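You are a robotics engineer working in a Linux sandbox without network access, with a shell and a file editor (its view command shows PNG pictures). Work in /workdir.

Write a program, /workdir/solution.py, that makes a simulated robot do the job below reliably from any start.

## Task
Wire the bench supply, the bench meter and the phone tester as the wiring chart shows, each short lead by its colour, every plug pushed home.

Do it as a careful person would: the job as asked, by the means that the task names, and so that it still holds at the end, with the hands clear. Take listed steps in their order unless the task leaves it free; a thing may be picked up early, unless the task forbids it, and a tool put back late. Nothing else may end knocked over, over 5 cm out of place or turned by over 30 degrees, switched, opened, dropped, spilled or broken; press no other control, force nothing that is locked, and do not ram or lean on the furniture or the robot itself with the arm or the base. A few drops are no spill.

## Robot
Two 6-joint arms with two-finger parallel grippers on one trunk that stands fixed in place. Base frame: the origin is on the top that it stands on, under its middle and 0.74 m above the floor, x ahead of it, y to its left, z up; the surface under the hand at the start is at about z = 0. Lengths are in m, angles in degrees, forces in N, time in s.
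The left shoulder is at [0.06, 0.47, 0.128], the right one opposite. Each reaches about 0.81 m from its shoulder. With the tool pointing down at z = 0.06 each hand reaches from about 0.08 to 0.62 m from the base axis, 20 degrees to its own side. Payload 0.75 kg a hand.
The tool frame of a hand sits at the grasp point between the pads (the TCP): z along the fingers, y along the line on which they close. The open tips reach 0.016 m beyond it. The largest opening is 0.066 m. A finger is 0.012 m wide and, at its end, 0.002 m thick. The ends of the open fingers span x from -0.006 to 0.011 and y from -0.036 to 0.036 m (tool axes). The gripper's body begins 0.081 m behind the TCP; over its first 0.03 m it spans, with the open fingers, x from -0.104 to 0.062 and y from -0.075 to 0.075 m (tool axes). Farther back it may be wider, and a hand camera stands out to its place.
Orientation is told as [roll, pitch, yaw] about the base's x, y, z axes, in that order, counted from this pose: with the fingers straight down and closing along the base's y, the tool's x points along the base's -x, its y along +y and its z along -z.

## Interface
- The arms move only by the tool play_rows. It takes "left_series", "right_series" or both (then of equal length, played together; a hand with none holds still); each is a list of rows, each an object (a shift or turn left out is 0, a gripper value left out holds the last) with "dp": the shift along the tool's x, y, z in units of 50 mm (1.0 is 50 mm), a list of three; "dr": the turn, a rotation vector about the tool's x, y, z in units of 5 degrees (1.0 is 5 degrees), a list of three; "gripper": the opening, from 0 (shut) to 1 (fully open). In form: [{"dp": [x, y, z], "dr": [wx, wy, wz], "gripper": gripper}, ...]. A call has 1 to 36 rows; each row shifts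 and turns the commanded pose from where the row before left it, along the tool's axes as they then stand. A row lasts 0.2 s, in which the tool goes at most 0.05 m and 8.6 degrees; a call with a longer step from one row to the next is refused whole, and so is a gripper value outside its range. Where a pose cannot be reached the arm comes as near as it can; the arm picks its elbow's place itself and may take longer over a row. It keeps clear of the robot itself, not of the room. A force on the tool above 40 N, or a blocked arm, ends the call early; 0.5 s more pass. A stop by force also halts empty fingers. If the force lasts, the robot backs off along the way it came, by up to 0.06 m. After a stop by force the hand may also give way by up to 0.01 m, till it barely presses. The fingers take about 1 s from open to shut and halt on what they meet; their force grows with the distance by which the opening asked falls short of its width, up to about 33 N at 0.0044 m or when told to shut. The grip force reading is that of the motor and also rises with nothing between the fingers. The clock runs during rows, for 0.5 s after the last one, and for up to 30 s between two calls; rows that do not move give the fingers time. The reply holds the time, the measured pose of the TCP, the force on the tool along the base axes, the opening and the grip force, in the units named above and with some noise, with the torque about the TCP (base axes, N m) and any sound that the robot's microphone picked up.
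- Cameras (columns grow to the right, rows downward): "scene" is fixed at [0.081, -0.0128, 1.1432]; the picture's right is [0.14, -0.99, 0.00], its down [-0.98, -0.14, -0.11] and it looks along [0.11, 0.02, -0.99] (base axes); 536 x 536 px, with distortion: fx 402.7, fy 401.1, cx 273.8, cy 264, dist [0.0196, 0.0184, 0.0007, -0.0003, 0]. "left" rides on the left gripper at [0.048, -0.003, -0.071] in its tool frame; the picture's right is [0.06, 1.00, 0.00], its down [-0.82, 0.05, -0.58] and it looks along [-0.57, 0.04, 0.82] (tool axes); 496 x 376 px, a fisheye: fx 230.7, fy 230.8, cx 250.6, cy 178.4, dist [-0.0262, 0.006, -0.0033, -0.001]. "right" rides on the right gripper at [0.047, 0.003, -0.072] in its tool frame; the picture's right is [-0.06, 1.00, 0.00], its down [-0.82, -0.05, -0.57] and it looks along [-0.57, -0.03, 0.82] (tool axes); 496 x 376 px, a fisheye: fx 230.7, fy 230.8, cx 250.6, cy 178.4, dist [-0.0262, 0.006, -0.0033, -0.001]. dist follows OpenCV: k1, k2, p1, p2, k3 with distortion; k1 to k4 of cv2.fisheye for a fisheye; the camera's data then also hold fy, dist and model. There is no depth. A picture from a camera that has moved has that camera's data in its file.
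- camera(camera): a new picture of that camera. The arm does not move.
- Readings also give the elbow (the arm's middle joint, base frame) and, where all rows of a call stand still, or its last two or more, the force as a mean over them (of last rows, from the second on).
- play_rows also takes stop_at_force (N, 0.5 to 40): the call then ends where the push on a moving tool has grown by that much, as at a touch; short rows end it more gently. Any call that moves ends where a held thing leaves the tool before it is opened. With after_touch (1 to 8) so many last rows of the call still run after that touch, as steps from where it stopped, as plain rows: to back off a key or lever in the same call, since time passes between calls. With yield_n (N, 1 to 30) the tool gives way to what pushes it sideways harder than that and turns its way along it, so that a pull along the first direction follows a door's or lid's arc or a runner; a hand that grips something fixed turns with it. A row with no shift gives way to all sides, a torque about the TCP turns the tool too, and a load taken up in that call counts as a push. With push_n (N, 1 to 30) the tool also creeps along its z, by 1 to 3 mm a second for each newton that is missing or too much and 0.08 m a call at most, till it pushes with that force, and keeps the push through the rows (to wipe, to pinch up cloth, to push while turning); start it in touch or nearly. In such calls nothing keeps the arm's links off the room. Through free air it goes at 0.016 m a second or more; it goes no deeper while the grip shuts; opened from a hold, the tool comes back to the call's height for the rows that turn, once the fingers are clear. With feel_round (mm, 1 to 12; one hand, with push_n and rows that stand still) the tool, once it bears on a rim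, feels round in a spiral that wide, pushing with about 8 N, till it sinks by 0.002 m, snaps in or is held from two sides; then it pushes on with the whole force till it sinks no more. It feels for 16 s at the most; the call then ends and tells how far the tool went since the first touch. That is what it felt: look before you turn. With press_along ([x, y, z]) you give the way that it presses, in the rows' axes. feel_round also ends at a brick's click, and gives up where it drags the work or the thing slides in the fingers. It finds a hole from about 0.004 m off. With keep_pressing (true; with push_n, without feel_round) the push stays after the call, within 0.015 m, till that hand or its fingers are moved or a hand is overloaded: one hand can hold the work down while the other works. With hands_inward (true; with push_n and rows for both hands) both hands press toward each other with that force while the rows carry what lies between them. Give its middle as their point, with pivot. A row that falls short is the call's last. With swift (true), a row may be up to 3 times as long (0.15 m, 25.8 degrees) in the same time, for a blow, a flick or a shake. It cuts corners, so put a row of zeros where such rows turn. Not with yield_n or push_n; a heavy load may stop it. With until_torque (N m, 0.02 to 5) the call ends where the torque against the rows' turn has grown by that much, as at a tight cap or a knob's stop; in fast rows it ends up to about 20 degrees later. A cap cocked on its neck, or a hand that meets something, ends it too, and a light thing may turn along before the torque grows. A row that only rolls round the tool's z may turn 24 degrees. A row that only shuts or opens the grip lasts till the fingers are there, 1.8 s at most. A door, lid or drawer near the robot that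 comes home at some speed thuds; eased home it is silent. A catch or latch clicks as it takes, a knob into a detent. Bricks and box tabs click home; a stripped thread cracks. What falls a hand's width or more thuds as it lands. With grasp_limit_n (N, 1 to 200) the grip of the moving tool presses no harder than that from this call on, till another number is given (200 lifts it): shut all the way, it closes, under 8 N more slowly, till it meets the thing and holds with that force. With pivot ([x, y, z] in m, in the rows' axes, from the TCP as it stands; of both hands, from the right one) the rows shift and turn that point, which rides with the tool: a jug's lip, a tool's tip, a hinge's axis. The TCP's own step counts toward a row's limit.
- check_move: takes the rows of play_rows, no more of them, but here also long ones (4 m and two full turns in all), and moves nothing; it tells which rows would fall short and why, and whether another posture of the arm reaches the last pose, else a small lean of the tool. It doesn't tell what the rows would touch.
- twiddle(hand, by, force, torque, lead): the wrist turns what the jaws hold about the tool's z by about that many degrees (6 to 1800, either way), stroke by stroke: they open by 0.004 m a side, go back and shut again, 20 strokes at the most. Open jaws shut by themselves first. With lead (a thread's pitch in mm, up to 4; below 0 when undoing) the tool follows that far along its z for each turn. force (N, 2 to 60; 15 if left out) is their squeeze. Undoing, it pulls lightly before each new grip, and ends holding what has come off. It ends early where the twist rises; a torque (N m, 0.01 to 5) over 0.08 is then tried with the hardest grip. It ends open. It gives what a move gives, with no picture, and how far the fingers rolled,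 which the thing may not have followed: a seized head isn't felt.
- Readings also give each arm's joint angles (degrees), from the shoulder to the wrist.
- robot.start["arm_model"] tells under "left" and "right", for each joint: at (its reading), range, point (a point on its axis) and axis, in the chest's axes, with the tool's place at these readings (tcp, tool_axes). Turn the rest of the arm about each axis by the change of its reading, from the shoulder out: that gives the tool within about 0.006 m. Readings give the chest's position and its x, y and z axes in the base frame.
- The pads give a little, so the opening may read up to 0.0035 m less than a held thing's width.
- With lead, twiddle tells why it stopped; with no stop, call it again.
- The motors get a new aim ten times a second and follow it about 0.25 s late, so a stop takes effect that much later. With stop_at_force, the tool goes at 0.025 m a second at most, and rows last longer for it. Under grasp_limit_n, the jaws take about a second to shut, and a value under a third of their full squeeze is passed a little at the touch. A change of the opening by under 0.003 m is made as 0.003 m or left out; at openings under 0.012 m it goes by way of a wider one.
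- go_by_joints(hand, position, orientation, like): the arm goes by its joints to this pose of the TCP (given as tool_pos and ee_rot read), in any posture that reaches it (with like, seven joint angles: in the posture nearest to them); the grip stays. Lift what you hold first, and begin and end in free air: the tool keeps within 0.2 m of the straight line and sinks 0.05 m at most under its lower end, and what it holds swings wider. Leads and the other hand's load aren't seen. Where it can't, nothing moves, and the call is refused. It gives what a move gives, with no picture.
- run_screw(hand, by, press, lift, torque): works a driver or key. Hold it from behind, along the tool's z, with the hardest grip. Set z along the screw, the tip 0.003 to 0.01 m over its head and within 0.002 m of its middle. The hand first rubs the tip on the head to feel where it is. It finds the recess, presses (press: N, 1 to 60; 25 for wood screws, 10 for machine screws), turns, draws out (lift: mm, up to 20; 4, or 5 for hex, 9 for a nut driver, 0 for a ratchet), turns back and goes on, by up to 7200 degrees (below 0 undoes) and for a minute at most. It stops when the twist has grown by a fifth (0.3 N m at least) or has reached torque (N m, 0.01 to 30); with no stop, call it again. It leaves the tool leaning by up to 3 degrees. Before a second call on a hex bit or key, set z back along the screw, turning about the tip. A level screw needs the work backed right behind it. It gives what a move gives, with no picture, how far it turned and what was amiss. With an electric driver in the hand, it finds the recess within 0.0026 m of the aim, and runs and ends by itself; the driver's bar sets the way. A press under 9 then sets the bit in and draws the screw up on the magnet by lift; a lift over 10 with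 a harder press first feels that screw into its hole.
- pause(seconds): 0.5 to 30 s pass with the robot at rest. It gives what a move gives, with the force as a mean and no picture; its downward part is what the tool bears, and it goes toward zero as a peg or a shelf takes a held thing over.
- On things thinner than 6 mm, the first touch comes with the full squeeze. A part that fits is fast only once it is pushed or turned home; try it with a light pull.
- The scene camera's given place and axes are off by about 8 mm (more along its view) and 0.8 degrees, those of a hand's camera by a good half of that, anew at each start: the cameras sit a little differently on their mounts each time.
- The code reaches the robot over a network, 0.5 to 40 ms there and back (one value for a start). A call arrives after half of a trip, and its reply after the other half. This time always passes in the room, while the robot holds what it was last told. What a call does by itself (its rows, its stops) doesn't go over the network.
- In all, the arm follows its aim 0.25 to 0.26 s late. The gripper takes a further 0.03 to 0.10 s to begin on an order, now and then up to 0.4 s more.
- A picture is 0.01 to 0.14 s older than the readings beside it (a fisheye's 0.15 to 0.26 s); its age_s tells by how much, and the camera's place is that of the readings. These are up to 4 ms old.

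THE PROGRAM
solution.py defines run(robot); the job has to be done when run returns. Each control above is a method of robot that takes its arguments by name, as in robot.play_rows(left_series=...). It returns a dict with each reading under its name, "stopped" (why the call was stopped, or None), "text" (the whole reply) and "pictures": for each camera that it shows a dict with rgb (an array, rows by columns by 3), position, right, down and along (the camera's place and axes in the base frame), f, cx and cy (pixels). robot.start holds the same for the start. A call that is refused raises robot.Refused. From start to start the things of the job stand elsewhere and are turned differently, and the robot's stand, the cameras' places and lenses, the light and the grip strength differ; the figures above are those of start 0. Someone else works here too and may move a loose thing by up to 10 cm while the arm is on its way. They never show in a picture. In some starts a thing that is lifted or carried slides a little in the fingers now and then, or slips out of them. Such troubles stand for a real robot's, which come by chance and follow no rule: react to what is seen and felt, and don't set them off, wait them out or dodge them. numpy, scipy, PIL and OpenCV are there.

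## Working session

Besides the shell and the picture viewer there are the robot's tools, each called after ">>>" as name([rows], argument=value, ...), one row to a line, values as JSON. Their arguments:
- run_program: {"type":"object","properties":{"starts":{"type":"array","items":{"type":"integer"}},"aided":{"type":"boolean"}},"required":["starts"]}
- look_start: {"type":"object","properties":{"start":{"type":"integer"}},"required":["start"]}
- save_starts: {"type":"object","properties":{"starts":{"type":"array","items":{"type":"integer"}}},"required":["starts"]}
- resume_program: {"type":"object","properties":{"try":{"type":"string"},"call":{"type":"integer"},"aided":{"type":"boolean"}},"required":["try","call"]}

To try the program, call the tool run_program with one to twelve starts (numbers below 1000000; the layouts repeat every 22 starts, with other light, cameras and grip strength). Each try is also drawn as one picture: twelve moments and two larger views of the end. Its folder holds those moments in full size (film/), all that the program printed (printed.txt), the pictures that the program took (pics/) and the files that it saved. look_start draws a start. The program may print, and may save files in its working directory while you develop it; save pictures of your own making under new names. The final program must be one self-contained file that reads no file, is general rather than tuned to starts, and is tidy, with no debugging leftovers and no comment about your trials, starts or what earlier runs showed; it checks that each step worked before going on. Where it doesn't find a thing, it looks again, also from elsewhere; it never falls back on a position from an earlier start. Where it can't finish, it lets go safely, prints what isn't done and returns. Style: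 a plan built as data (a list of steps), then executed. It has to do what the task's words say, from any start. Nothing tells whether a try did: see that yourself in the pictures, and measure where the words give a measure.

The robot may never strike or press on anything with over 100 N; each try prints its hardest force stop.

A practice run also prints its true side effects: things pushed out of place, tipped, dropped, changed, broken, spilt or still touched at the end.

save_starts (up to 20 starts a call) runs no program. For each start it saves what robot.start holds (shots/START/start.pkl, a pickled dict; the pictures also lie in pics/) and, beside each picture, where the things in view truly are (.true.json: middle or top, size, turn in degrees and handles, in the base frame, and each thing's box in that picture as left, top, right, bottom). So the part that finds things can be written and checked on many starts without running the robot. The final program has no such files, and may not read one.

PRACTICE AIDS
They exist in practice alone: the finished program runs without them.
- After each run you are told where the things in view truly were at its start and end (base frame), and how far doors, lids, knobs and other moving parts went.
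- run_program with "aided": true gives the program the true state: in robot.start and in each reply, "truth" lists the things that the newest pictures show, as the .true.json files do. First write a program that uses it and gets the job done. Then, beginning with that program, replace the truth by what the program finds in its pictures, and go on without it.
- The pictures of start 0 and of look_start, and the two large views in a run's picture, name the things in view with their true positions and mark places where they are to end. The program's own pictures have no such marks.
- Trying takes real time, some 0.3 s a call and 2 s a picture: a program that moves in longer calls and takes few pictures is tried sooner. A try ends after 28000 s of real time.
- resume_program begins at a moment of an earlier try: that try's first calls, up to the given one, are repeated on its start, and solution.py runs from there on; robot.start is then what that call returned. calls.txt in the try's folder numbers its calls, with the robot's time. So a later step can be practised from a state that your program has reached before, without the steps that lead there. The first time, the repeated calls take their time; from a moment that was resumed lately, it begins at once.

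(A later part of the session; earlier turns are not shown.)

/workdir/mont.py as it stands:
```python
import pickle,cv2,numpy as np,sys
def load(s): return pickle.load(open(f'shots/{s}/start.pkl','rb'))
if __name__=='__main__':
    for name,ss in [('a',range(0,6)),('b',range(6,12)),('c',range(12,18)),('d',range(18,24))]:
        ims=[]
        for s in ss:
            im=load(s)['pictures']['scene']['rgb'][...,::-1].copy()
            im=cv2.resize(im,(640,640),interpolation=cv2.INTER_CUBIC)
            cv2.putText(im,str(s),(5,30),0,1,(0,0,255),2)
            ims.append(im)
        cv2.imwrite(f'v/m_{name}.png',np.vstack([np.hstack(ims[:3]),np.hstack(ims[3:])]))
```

View /workdir/v/s0.png

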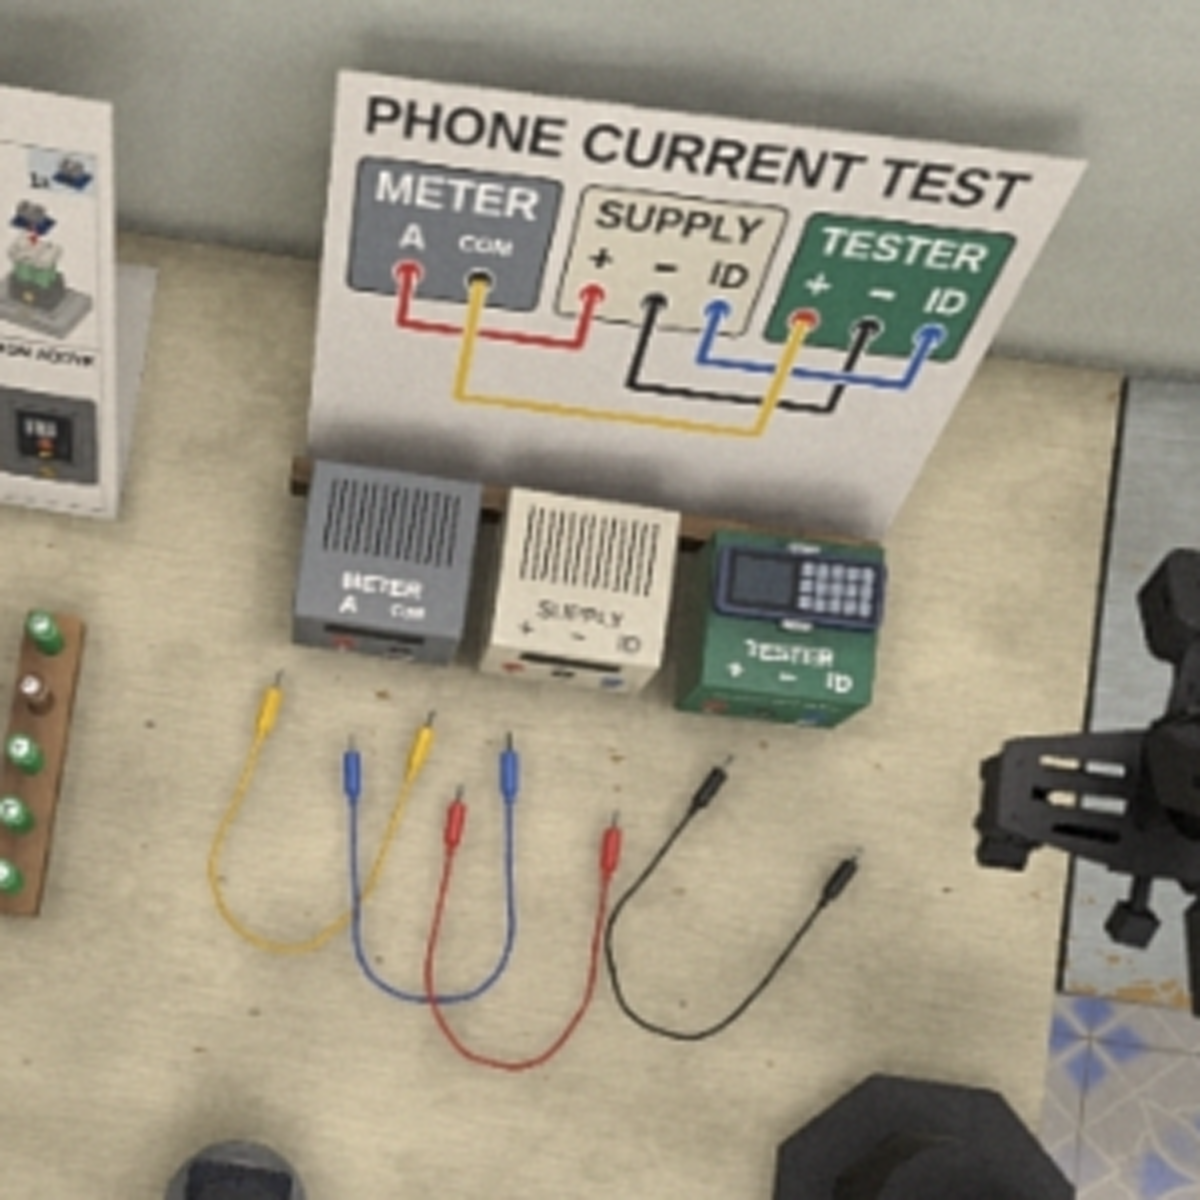

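View /workdir/v/r0.png

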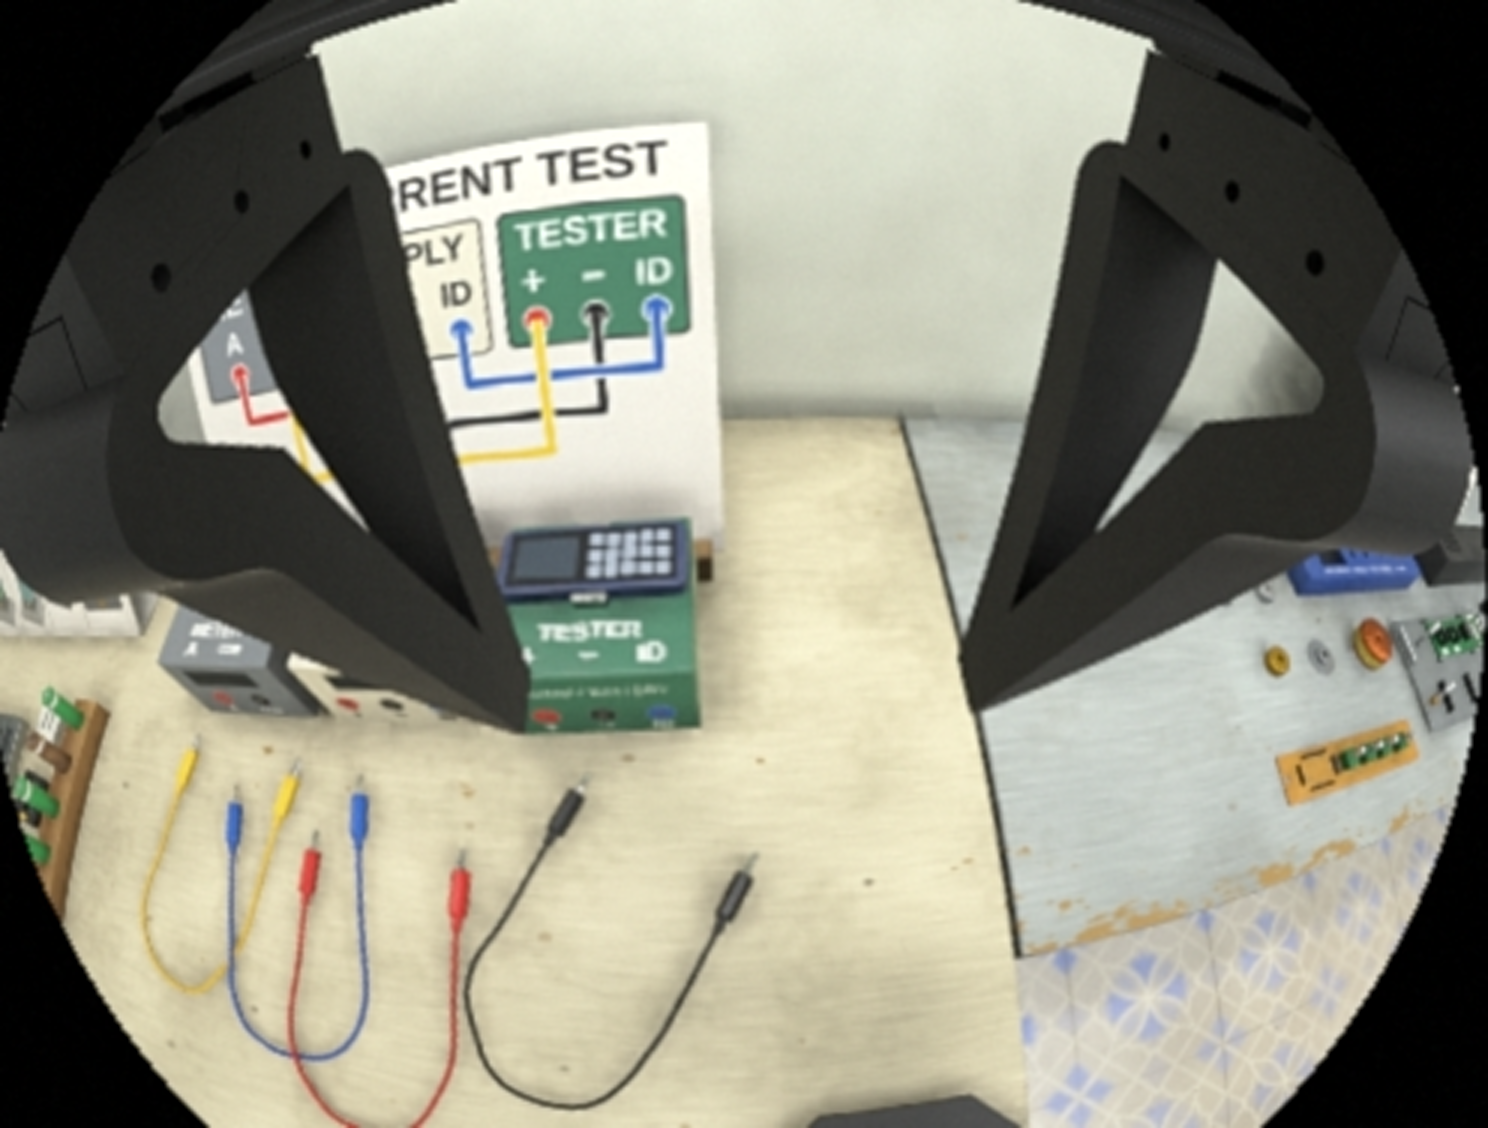

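View /workdir/v/m_a.png

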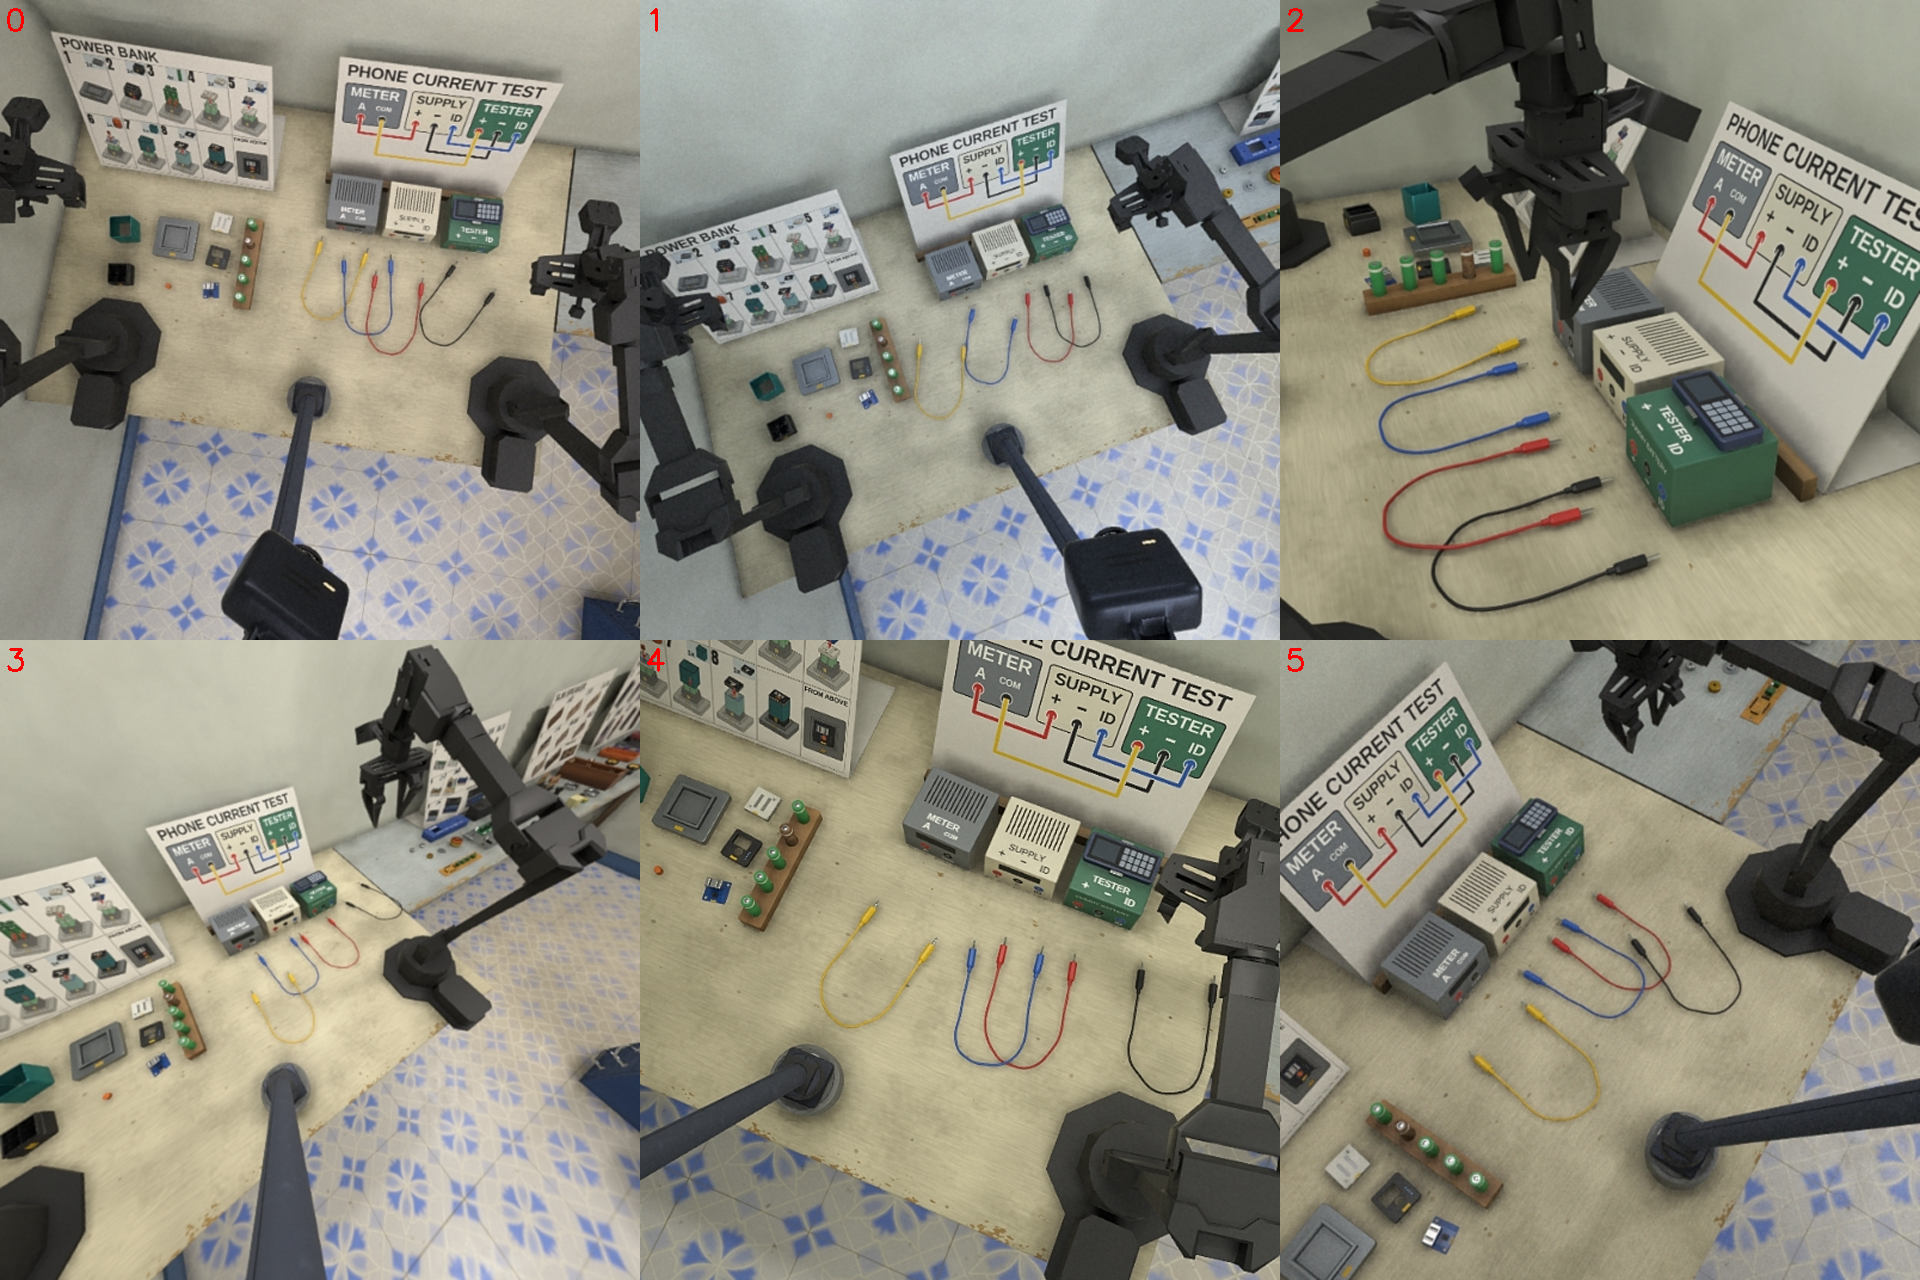

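View /workdir/v/m_b.png

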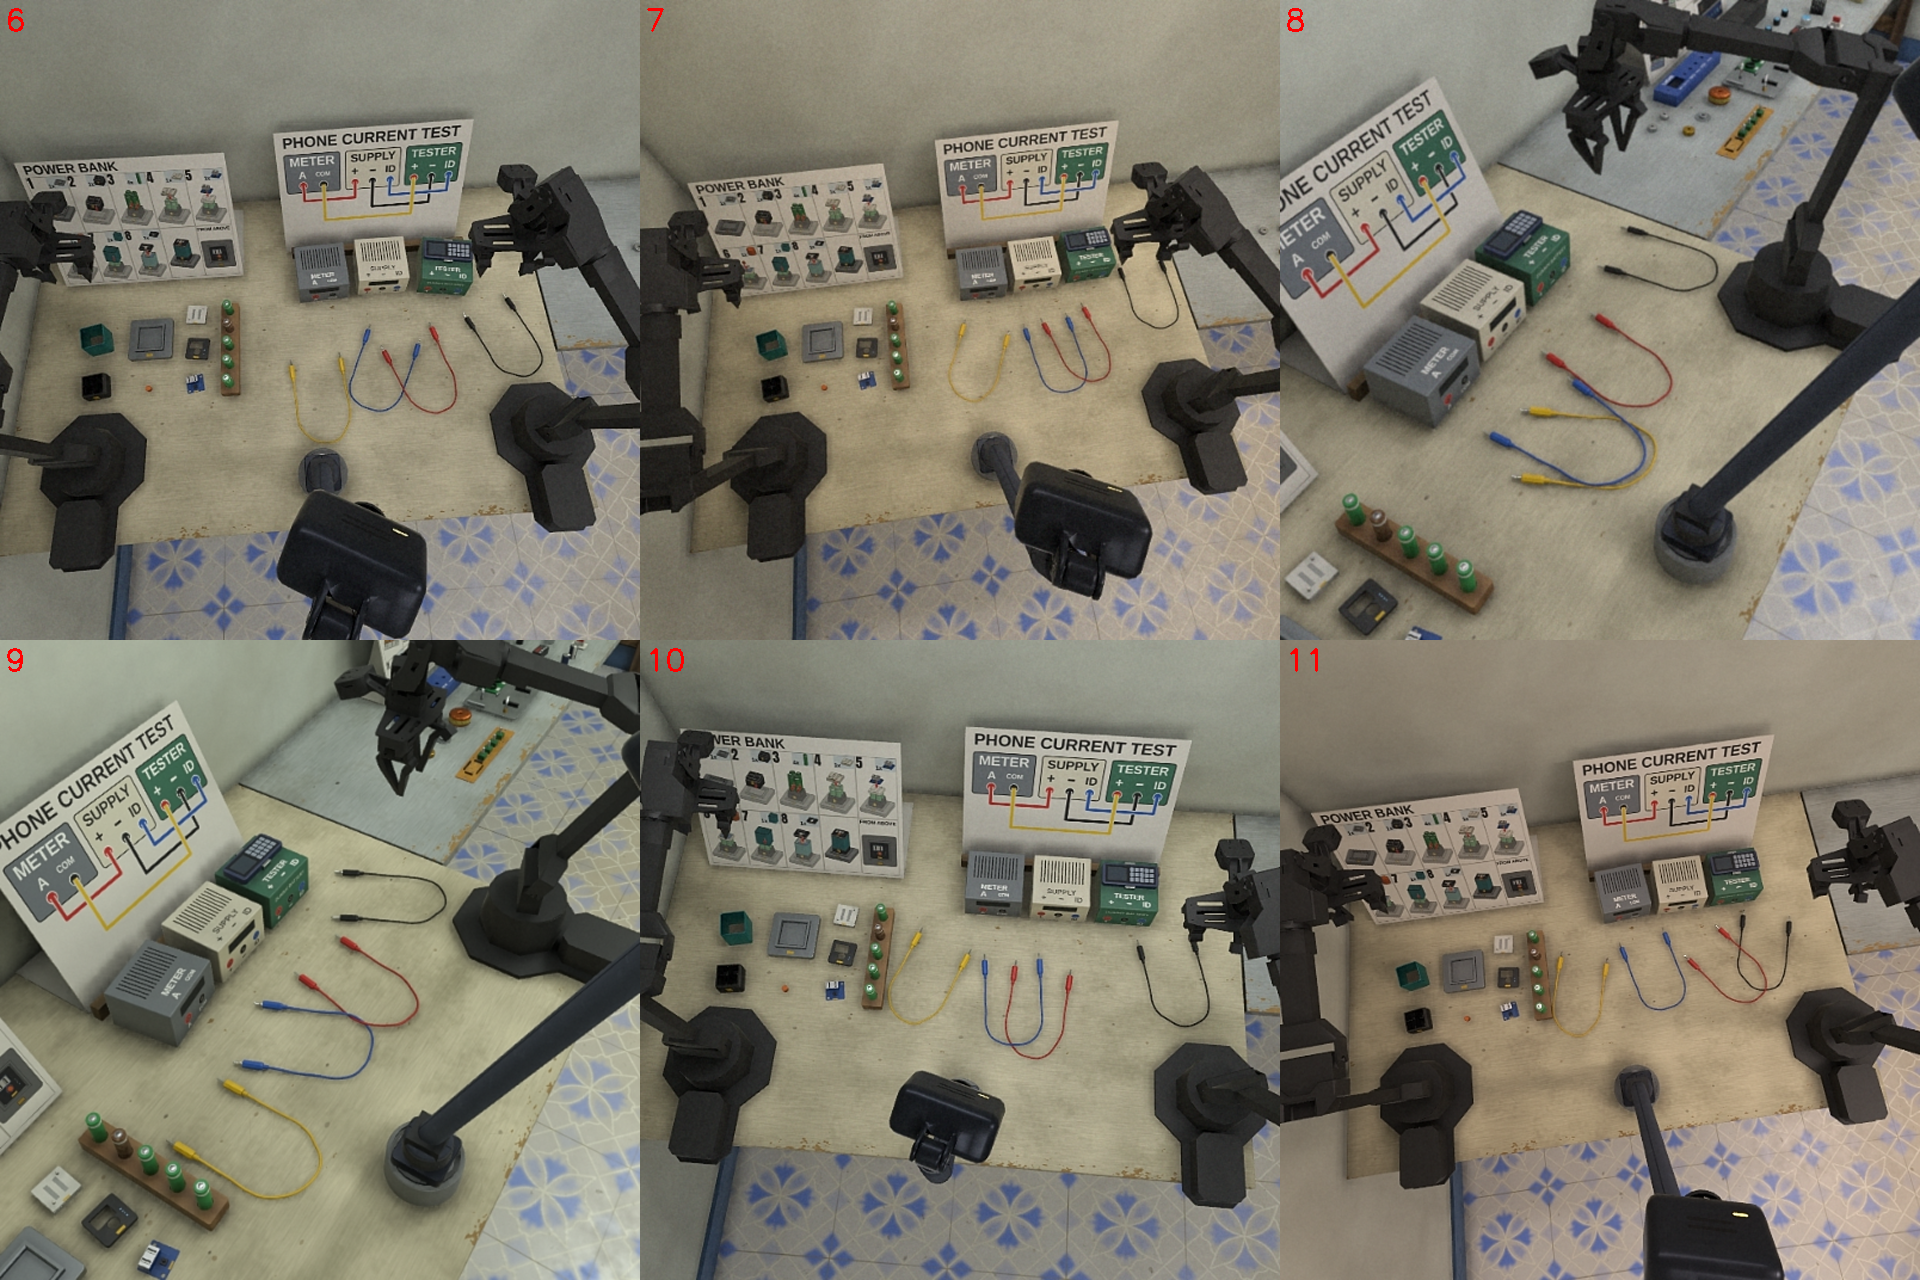

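View /workdir/v/m_c.png

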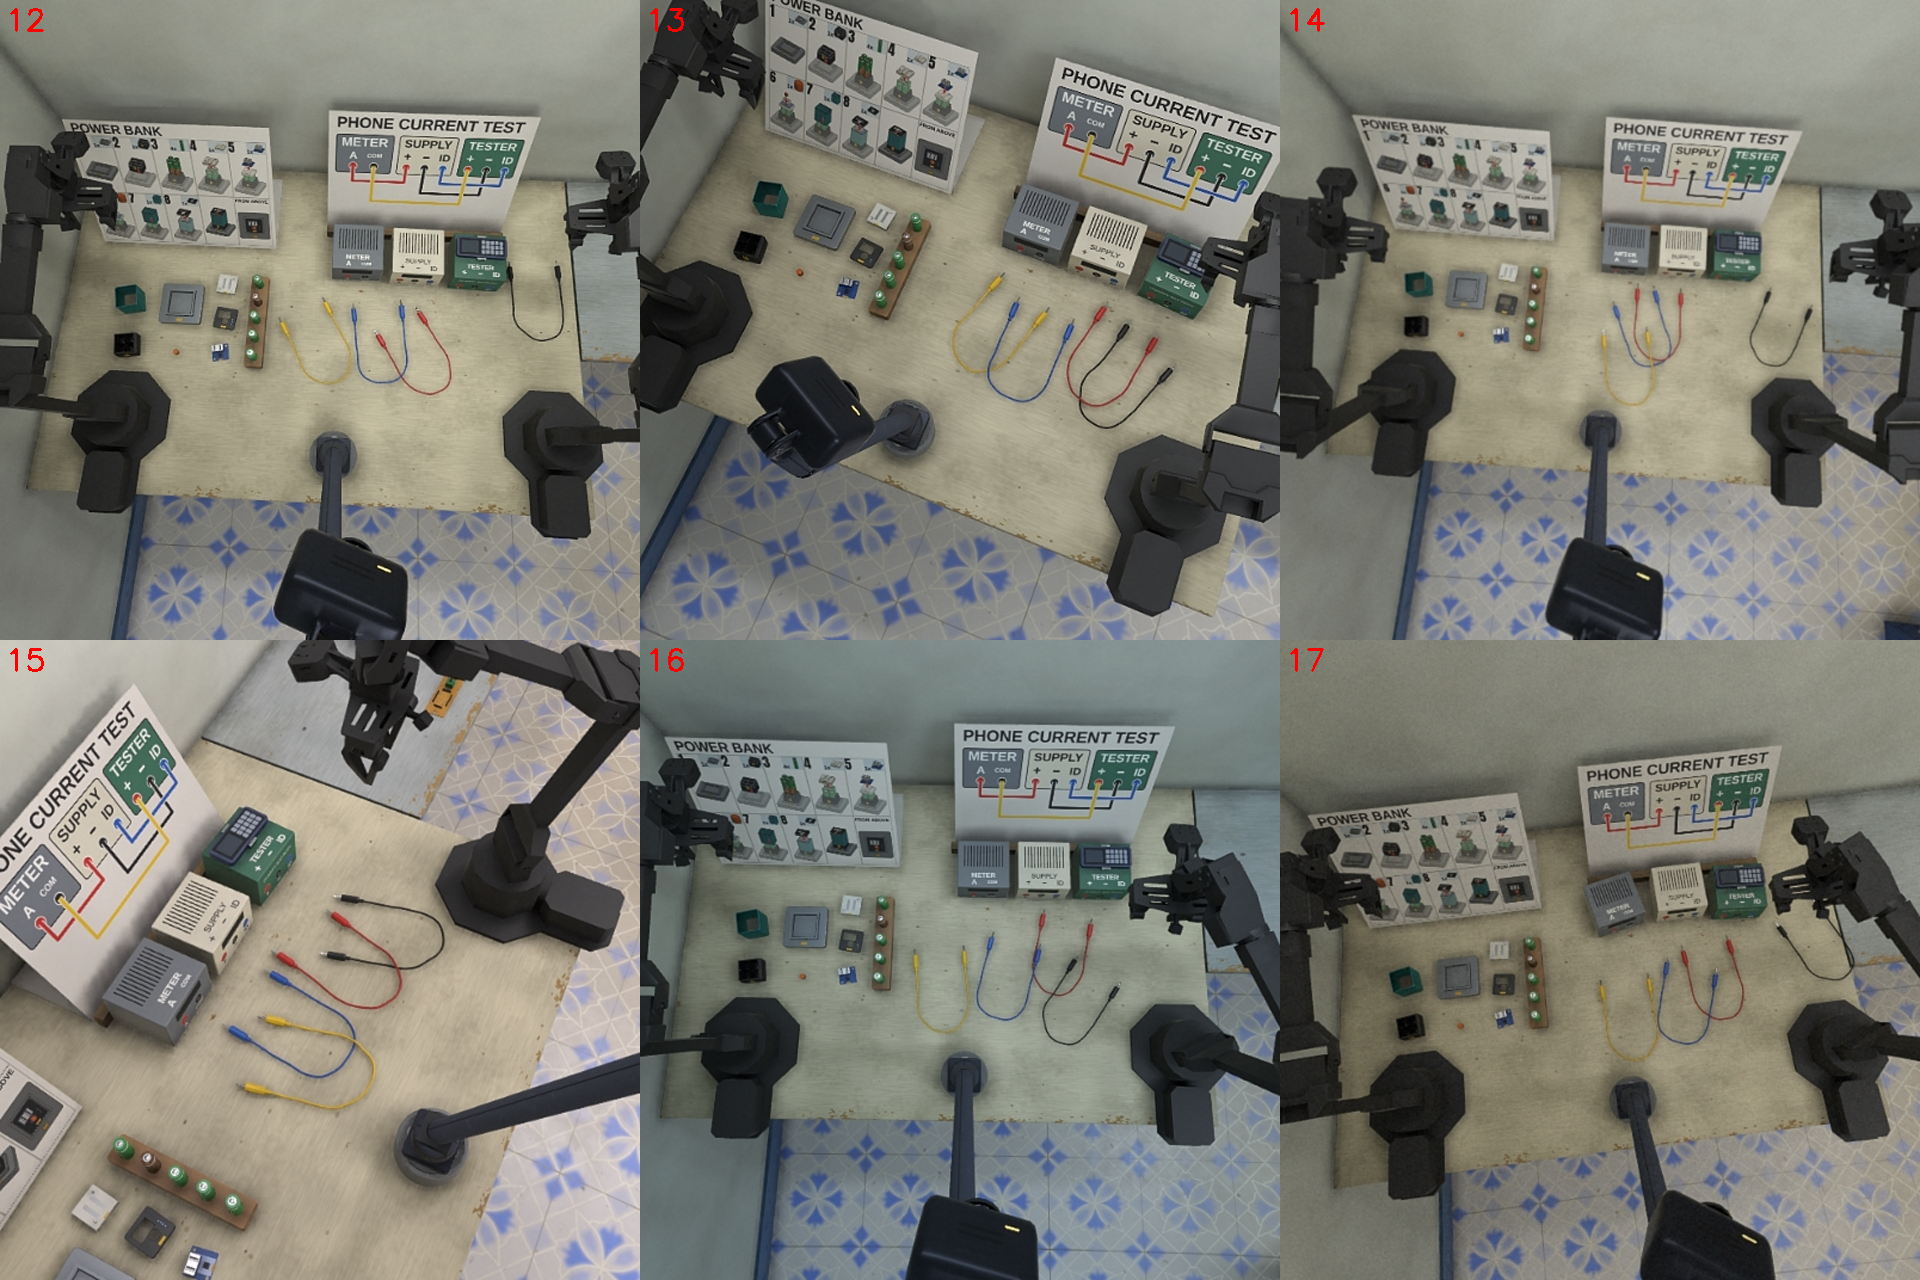

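View /workdir/v/m_d.png

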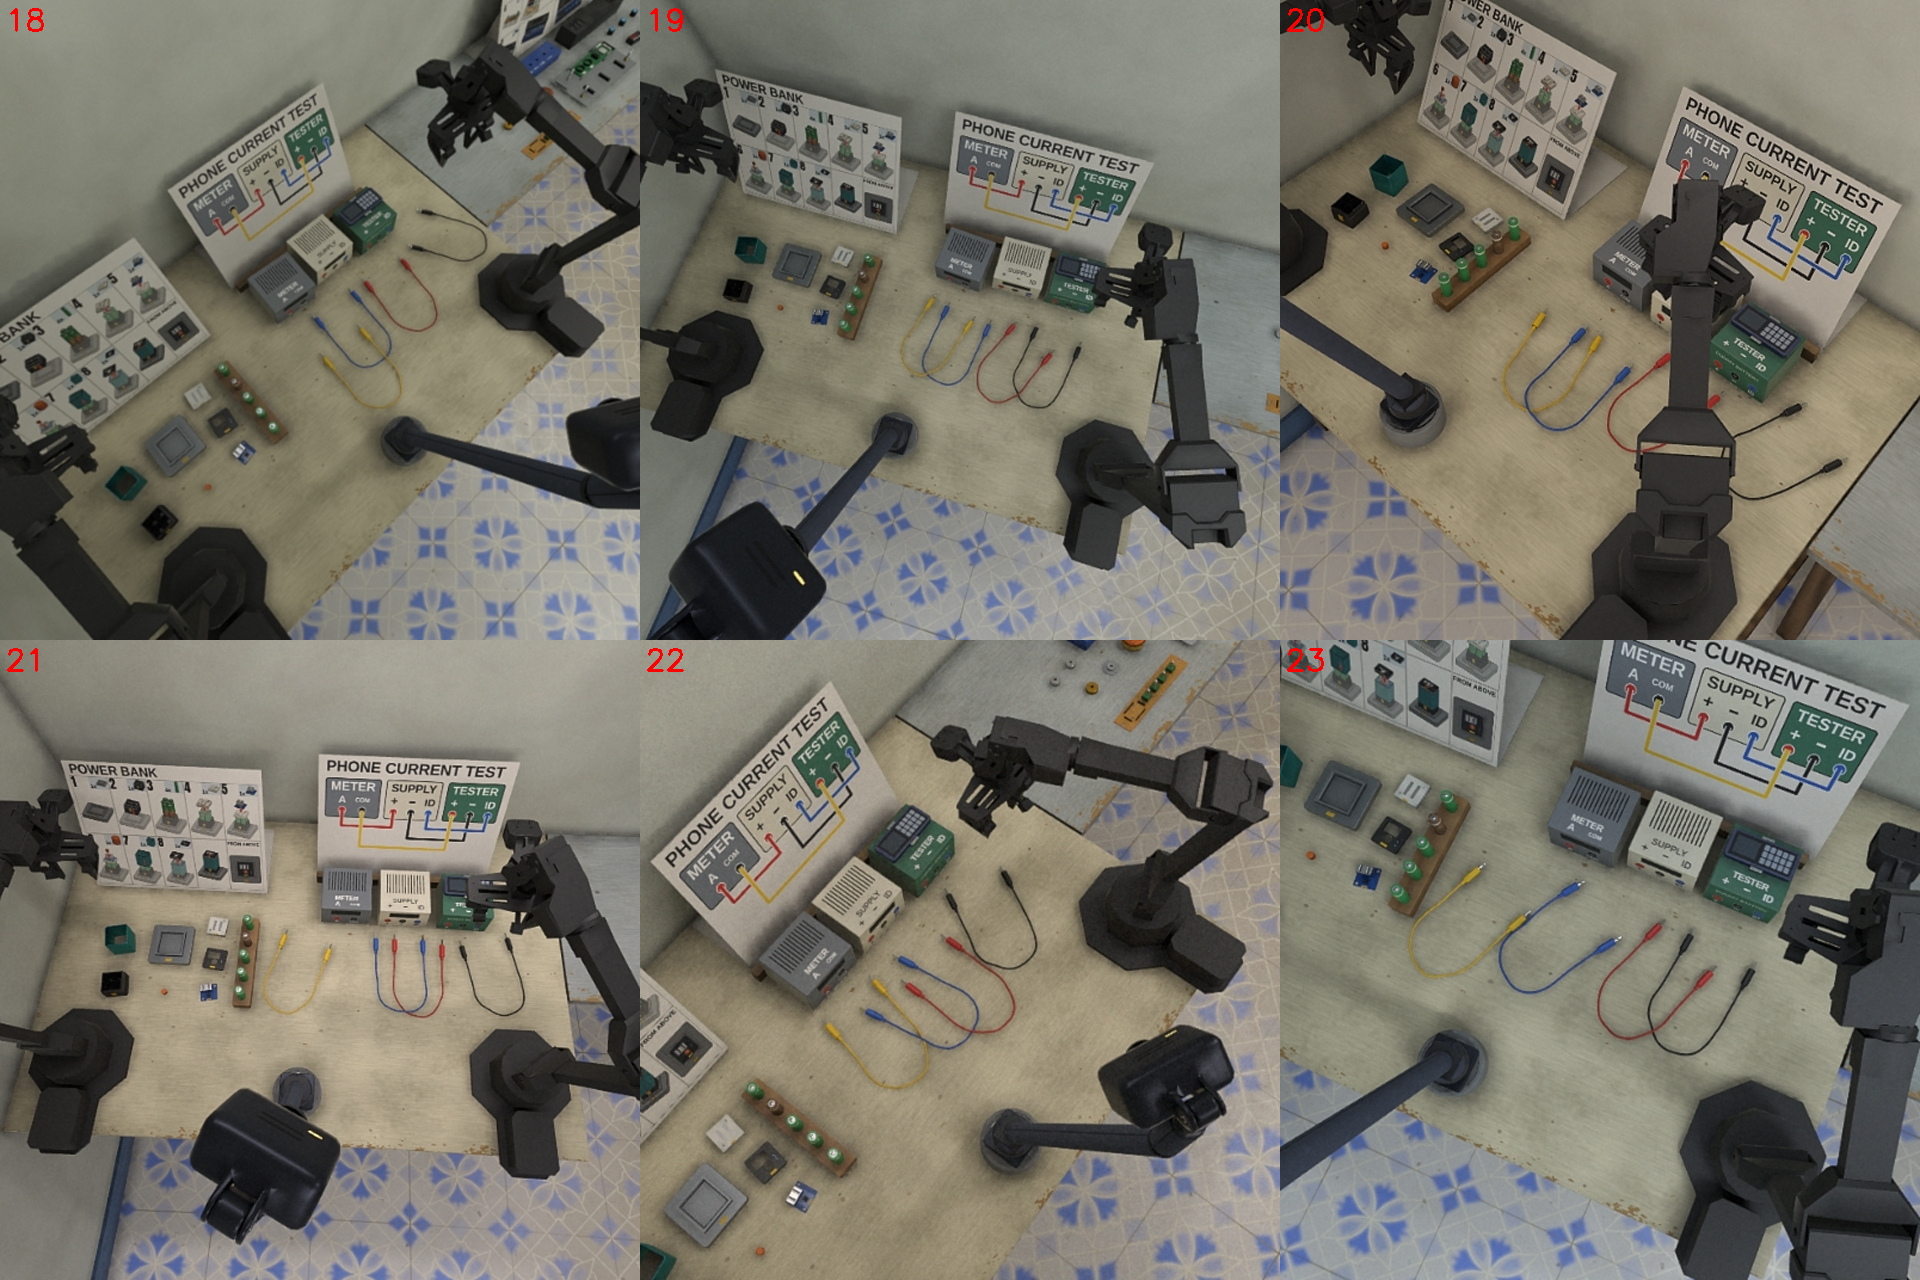

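```bash
cd /workdir; python3 -c "
from mont import *
import json
names=set()
for s in range(24):
    d=load(s)
    T={}
    for c in ['scene','left','right']:
        for t in json.load(open(f'shots/{s}/pics/000_{c}.true.json'))['things']:
            names.add(t['name'])
            if 'plug' in t['name']: T[(t['name'][:3],tuple(t['centre'][:2]))]=t['yaw']+90
    print(s,' '.join(f'{k[0]}({k[1][0]:.2f},{k[1][1]:.2f},{v:.0f})' for k,v in T.items()))
    print('   ',d['right_tool_pos'],d['left_tool_pos'],d['arm_model']['right']['point'][0],d['chest position'],d['pictures']['scene']['position'].round(2),d['pictures']['scene']['f'],d['pictures']['right']['f'],d['pictures']['right']['rgb'].shape,d['pictures']['right']['model'])
print(names)
"
```

```text
0 yel(0.36,0.03,-9) yel(0.35,-0.08,-11) blu(0.32,-0.03,10) blu(0.34,-0.14,9) red(0.30,-0.11,-1) red(0.29,-0.22,-1) bla(0.35,-0.29,-28) bla(0.30,-0.39,-28)
    [0.2723, -0.3943, 0.3248] [0.3004, 0.4703, 0.3204] [0.06, -0.47, -0.048] [0.0001, -0.0, 0.1281] [ 0.08 -0.01  1.14] 402.7 230.7 (376, 496, 3) fisheye
1 yel(0.29,0.11,-23) yel(0.25,0.01,-23) blu(0.33,-0.05,-34) blu(0.27,-0.14,-34) red(0.32,-0.20,-20) red(0.28,-0.30,-20) bla(0.33,-0.25,-7) bla(0.31,-0.36,-7)
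    [0.3263, -0.3863, 0.3079] [0.3971, 0.4705, 0.3028] [0.06, -0.47, -0.048] [-0.0001, -0.0, 0.128] [0.05 0.09 1.13] 377.0 230.7 (376, 496, 3) fisheye
2 yel(0.31,0.12,15) yel(0.34,0.01,15) blu(0.32,-0.04,1) blu(0.32,-0.15,1) red(0.31,-0.20,-4) red(0.30,-0.31,-4) bla(0.33,-0.28,-1) bla(0.33,-0.39,-1)
    [0.2824, -0.3445, 0.2862] [0.3966, 0.4701, 0.2808] [0.06, -0.47, -0.048] [-0.0, -0.0, 0.128] [ 0.11 -0.85  0.56] 665.8 230.7 (376, 496, 3) fisheye
3 yel(0.24,-0.03,-1) yel(0.24,-0.14,-1) blu(0.34,-0.10,4) blu(0.35,-0.21,4) red(0.34,-0.25,5) red(0.35,-0.36,5) bla(0.38,-0.46,24) bla(0.43,-0.56,24)
    [0.3025, -0.4697, 0.3402] [0.3005, 0.4699, 0.3262] [0.06, -0.47, -0.048] [0.0001, -0.0001, 0.128] [-0.1  -0.04  0.65] 207.5 230.7 (376, 496, 3) fisheye
4 yel(0.27,0.03,-11) yel(0.25,-0.08,-11) blu(0.27,-0.15,13) blu(0.30,-0.25,8) red(0.29,-0.19,9) red(0.31,-0.30,11) bla(0.34,-0.40,11) bla(0.36,-0.51,11)
    [0.3513, -0.414, 0.2493] [0.3965, 0.4696, 0.2445] [0.06, -0.47, -0.048] [0.0001, -0.0, 0.128] [-0.03 -0.26  1.11] 610.9 230.7 (376, 496, 3) fisheye
5 yel(0.32,0.05,-8) yel(0.30,-0.07,-8) blu(0.34,-0.11,2) blu(0.35,-0.22,1) red(0.34,-0.18,-6) red(0.33,-0.30,-6) bla(0.23,-0.25,-24) bla(0.18,-0.36,-25)
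    [0.3405, -0.4216, 0.2865] [0.3968, 0.4699, 0.2824] [0.06, -0.47, -0.048] [-0.0002, -0.0, 0.1282] [-0.05  0.26  1.07] 619.1 230.7 (376, 496, 3) fisheye
6 yel(0.23,0.05,5) yel(0.24,-0.06,5) blu(0.30,-0.12,-23) blu(0.26,-0.23,-23) red(0.25,-0.16,21) red(0.30,-0.28,13) bla(0.32,-0.36,23) bla(0.36,-0.47,23)
    [0.2757, -0.3157, 0.3596] [0.3956, 0.4695, 0.2044] [0.06, -0.47, -0.048] [-0.0002, 0.0002, 0.1281] [-0.1  -0.    1.09] 423.1 230.7 (376, 496, 3) fisheye
7 yel(0.31,0.03,-23) yel(0.27,-0.08,-23) blu(0.28,-0.13,8) blu(0.30,-0.24,7) red(0.29,-0.18,18) red(0.32,-0.29,14) bla(0.42,-0.40,3) bla(0.42,-0.51,3)
    [0.2862, -0.3057, 0.3372] [0.3004, 0.4698, 0.3263] [0.06, -0.47, -0.048] [0.0001, -0.0002, 0.1278] [-0.12  0.07  1.12] 399.0 230.7 (376, 496, 3) fisheye
8 yel(0.23,0.02,23) yel(0.28,-0.07,23) blu(0.30,-0.01,1) blu(0.26,-0.14,-12) red(0.32,-0.17,-11) red(0.29,-0.28,-11) bla(0.34,-0.39,9) bla(0.36,-0.50,9)
    [0.3304, -0.3481, 0.2713] [0.3963, 0.4695, 0.266] [0.06, -0.47, -0.048] [0.0001, 0.0001, 0.128] [-0.14  0.48  0.94] 665.7 230.7 (376, 496, 3) fisheye
9 yel(0.28,0.14,1) yel(0.28,0.03,1) blu(0.28,-0.01,22) blu(0.32,-0.12,22) red(0.30,-0.19,-11) red(0.28,-0.29,-9) bla(0.32,-0.34,29) bla(0.37,-0.44,29)
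    [0.2552, -0.3952, 0.2857] [0.3967, 0.4696, 0.2812] [0.06, -0.47, -0.048] [0.0, 0.0, 0.1281] [-0.13  0.45  0.95] 652.9 230.7 (376, 496, 3) fisheye
10 yel(0.34,0.12,-21) yel(0.30,0.01,-21) blu(0.29,-0.03,6) blu(0.30,-0.14,6) red(0.28,-0.09,-4) red(0.27,-0.20,-5) bla(0.35,-0.34,14) bla(0.38,-0.45,14)
    [0.2587, -0.4019, 0.306] [0.3969, 0.4695, 0.3009] [0.06, -0.47, -0.048] [0.0, -0.0001, 0.1281] [-0.24 -0.04  1.41] 609.3 230.7 (376, 496, 3) fisheye
11 yel(0.32,0.14,-17) yel(0.28,0.03,-17) blu(0.32,-0.02,12) blu(0.34,-0.13,12) red(0.27,-0.18,36) red(0.34,-0.27,36) bla(0.36,-0.32,-17) bla(0.33,-0.43,-17)
    [0.3088, -0.4095, 0.2802] [0.3967, 0.4702, 0.2758] [0.06, -0.47, -0.048] [0.0001, 0.0001, 0.1279] [0.02 0.04 1.11] 393.8 230.7 (376, 496, 3) fisheye
12 yel(0.28,0.13,29) yel(0.34,0.03,29) blu(0.32,-0.03,7) blu(0.34,-0.14,7) red(0.26,-0.10,32) red(0.32,-0.19,32) bla(0.45,-0.40,4) bla(0.45,-0.51,4)
    [0.3938, -0.4536, 0.2826] [0.3967, 0.4707, 0.2776] [0.06, -0.47, -0.048] [0.0001, 0.0001, 0.1279] [-0.02 -0.01  1.17] 430.1 230.7 (376, 496, 3) fisheye
13 yel(0.33,-0.04,-17) yel(0.29,-0.15,-16) blu(0.29,-0.10,-2) blu(0.29,-0.21,-2) red(0.35,-0.25,-13) red(0.32,-0.36,-11) bla(0.33,-0.30,-14) bla(0.28,-0.40,-22)
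    [0.3478, -0.4272, 0.2696] [0.3967, 0.4705, 0.2638] [0.06, -0.47, -0.048] [0.0, -0.0001, 0.128] [-0.22 -0.23  1.42] 654.5 230.7 (376, 496, 3) fisheye
14 yel(0.22,0.01,8) yel(0.24,-0.10,11) blu(0.30,-0.02,21) blu(0.35,-0.12,18) red(0.35,-0.07,1) red(0.35,-0.18,1) bla(0.37,-0.41,-20) bla(0.33,-0.51,-20)
    [0.3249, -0.4394, 0.3484] [0.3006, 0.4698, 0.3261] [0.06, -0.47, -0.048] [-0.0, 0.0001, 0.1281] [0.05 0.01 1.16] 385.0 230.7 (376, 496, 3) fisheye
15 yel(0.27,0.03,11) yel(0.29,-0.08,11) blu(0.33,-0.04,-6) blu(0.32,-0.15,-6) red(0.33,-0.19,-11) red(0.28,-0.29,-14) bla(0.26,-0.23,14) bla(0.28,-0.34,14)
    [0.2528, -0.3339, 0.3638] [0.3959, 0.4694, 0.2048] [0.06, -0.47, -0.048] [-0.0001, 0.0001, 0.128] [0.01 0.31 1.09] 639.3 230.7 (376, 496, 3) fisheye
16 yel(0.25,0.12,6) yel(0.26,0.00,6) blu(0.30,-0.06,-14) blu(0.27,-0.17,-14) red(0.36,-0.18,-12) red(0.33,-0.29,-11) bla(0.25,-0.24,-33) bla(0.19,-0.34,-33)
    [0.2986, -0.3355, 0.2724] [0.3967, 0.47, 0.2682] [0.06, -0.47, -0.048] [-0.0, 0.0001, 0.128] [0.04 0.   1.13] 419.5 230.7 (376, 496, 3) fisheye
17 yel(0.25,0.04,1) yel(0.26,-0.07,1) blu(0.29,-0.12,-18) blu(0.25,-0.23,-17) red(0.31,-0.17,4) red(0.33,-0.28,5) bla(0.35,-0.41,24) bla(0.39,-0.51,24)
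    [0.3102, -0.3423, 0.2799] [0.3971, 0.4705, 0.2769] [0.06, -0.47, -0.048] [0.0001, -0.0, 0.128] [0.01 0.04 1.16] 415.8 230.7 (376, 496, 3) fisheye
18 yel(0.25,0.00,-3) yel(0.24,-0.11,-4) blu(0.33,-0.05,-4) blu(0.32,-0.16,-4) red(0.32,-0.20,-9) red(0.30,-0.32,-9) bla(0.32,-0.37,31) bla(0.37,-0.46,31)
    [0.3218, -0.3971, 0.341] [0.3002, 0.4699, 0.3262] [0.06, -0.47, -0.048] [0.0001, -0.0, 0.1278] [0.01 0.22 1.11] 411.8 230.7 (376, 496, 3) fisheye
19 yel(0.33,0.02,-15) yel(0.30,-0.09,-18) blu(0.32,-0.02,-9) blu(0.30,-0.13,-9) red(0.32,-0.19,-24) red(0.27,-0.29,-24) bla(0.33,-0.24,-10) bla(0.31,-0.35,-10)
    [0.3442, -0.3641, 0.2763] [0.397, 0.4698, 0.274] [0.06, -0.47, -0.048] [0.0001, 0.0001, 0.1281] [ 0.02 -0.16  1.11] 388.7 230.7 (376, 496, 3) fisheye
20 yel(0.28,-0.01,14) yel(0.31,-0.12,14) blu(0.30,-0.09,4) blu(0.29,-0.20,2) red(0.36,-0.24,-6) red(0.35,-0.35,-6) bla(0.42,-0.46,-22) bla(0.38,-0.56,-22)
    [0.2583, -0.3293, 0.3543] [0.3957, 0.4693, 0.2049] [0.06, -0.47, -0.048] [0.0001, 0.0, 0.128] [-0.31 -0.68  1.26] 723.3 230.7 (376, 496, 3) fisheye
21 yel(0.36,0.06,-17) yel(0.32,-0.05,-17) blu(0.36,-0.16,1) blu(0.36,-0.27,2) red(0.36,-0.20,0) red(0.35,-0.32,-1) bla(0.35,-0.36,14) bla(0.38,-0.47,14)
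    [0.2511, -0.3344, 0.3571] [0.3956, 0.4702, 0.2046] [0.06, -0.47, -0.048] [-0.0001, -0.0001, 0.128] [-0.12 -0.06  1.09] 420.8 230.7 (376, 496, 3) fisheye
22 yel(0.36,0.03,-9) yel(0.35,-0.08,-11) blu(0.32,-0.03,10) blu(0.34,-0.14,8) red(0.30,-0.11,-1) red(0.29,-0.22,-1) bla(0.35,-0.29,-28) bla(0.30,-0.39,-28)
    [0.3054, -0.3628, 0.2493] [0.3966, 0.4699, 0.2439] [0.06, -0.47, -0.048] [-0.0002, 0.0001, 0.1282] [-0.1   0.24  1.44] 723.3 230.7 (376, 496, 3) fisheye
23 yel(0.29,0.11,-23) yel(0.25,0.01,-23) blu(0.33,-0.05,-34) blu(0.27,-0.14,-34) red(0.32,-0.20,-20) red(0.28,-0.30,-20) bla(0.33,-0.25,-7) bla(0.31,-0.36,-7)
    [0.2703, -0.3994, 0.3619] [0.3957, 0.4704, 0.2048] [0.06, -0.47, -0.048] [-0.0001, -0.0001, 0.1279] [ 0.04 -0.23  1.1 ] 577.3 230.7 (376, 496, 3) fisheye
{'blue test plug', 'teal sleeve', 'orange button', 'red test plug', 'short black lead', 'power bank leaflet', 'phone tester', 'black cell shell', 'steel cradle', 'short blue lead', 'black test plug', 'yellow test plug', 'short red lead', 'short yellow lead'}
```

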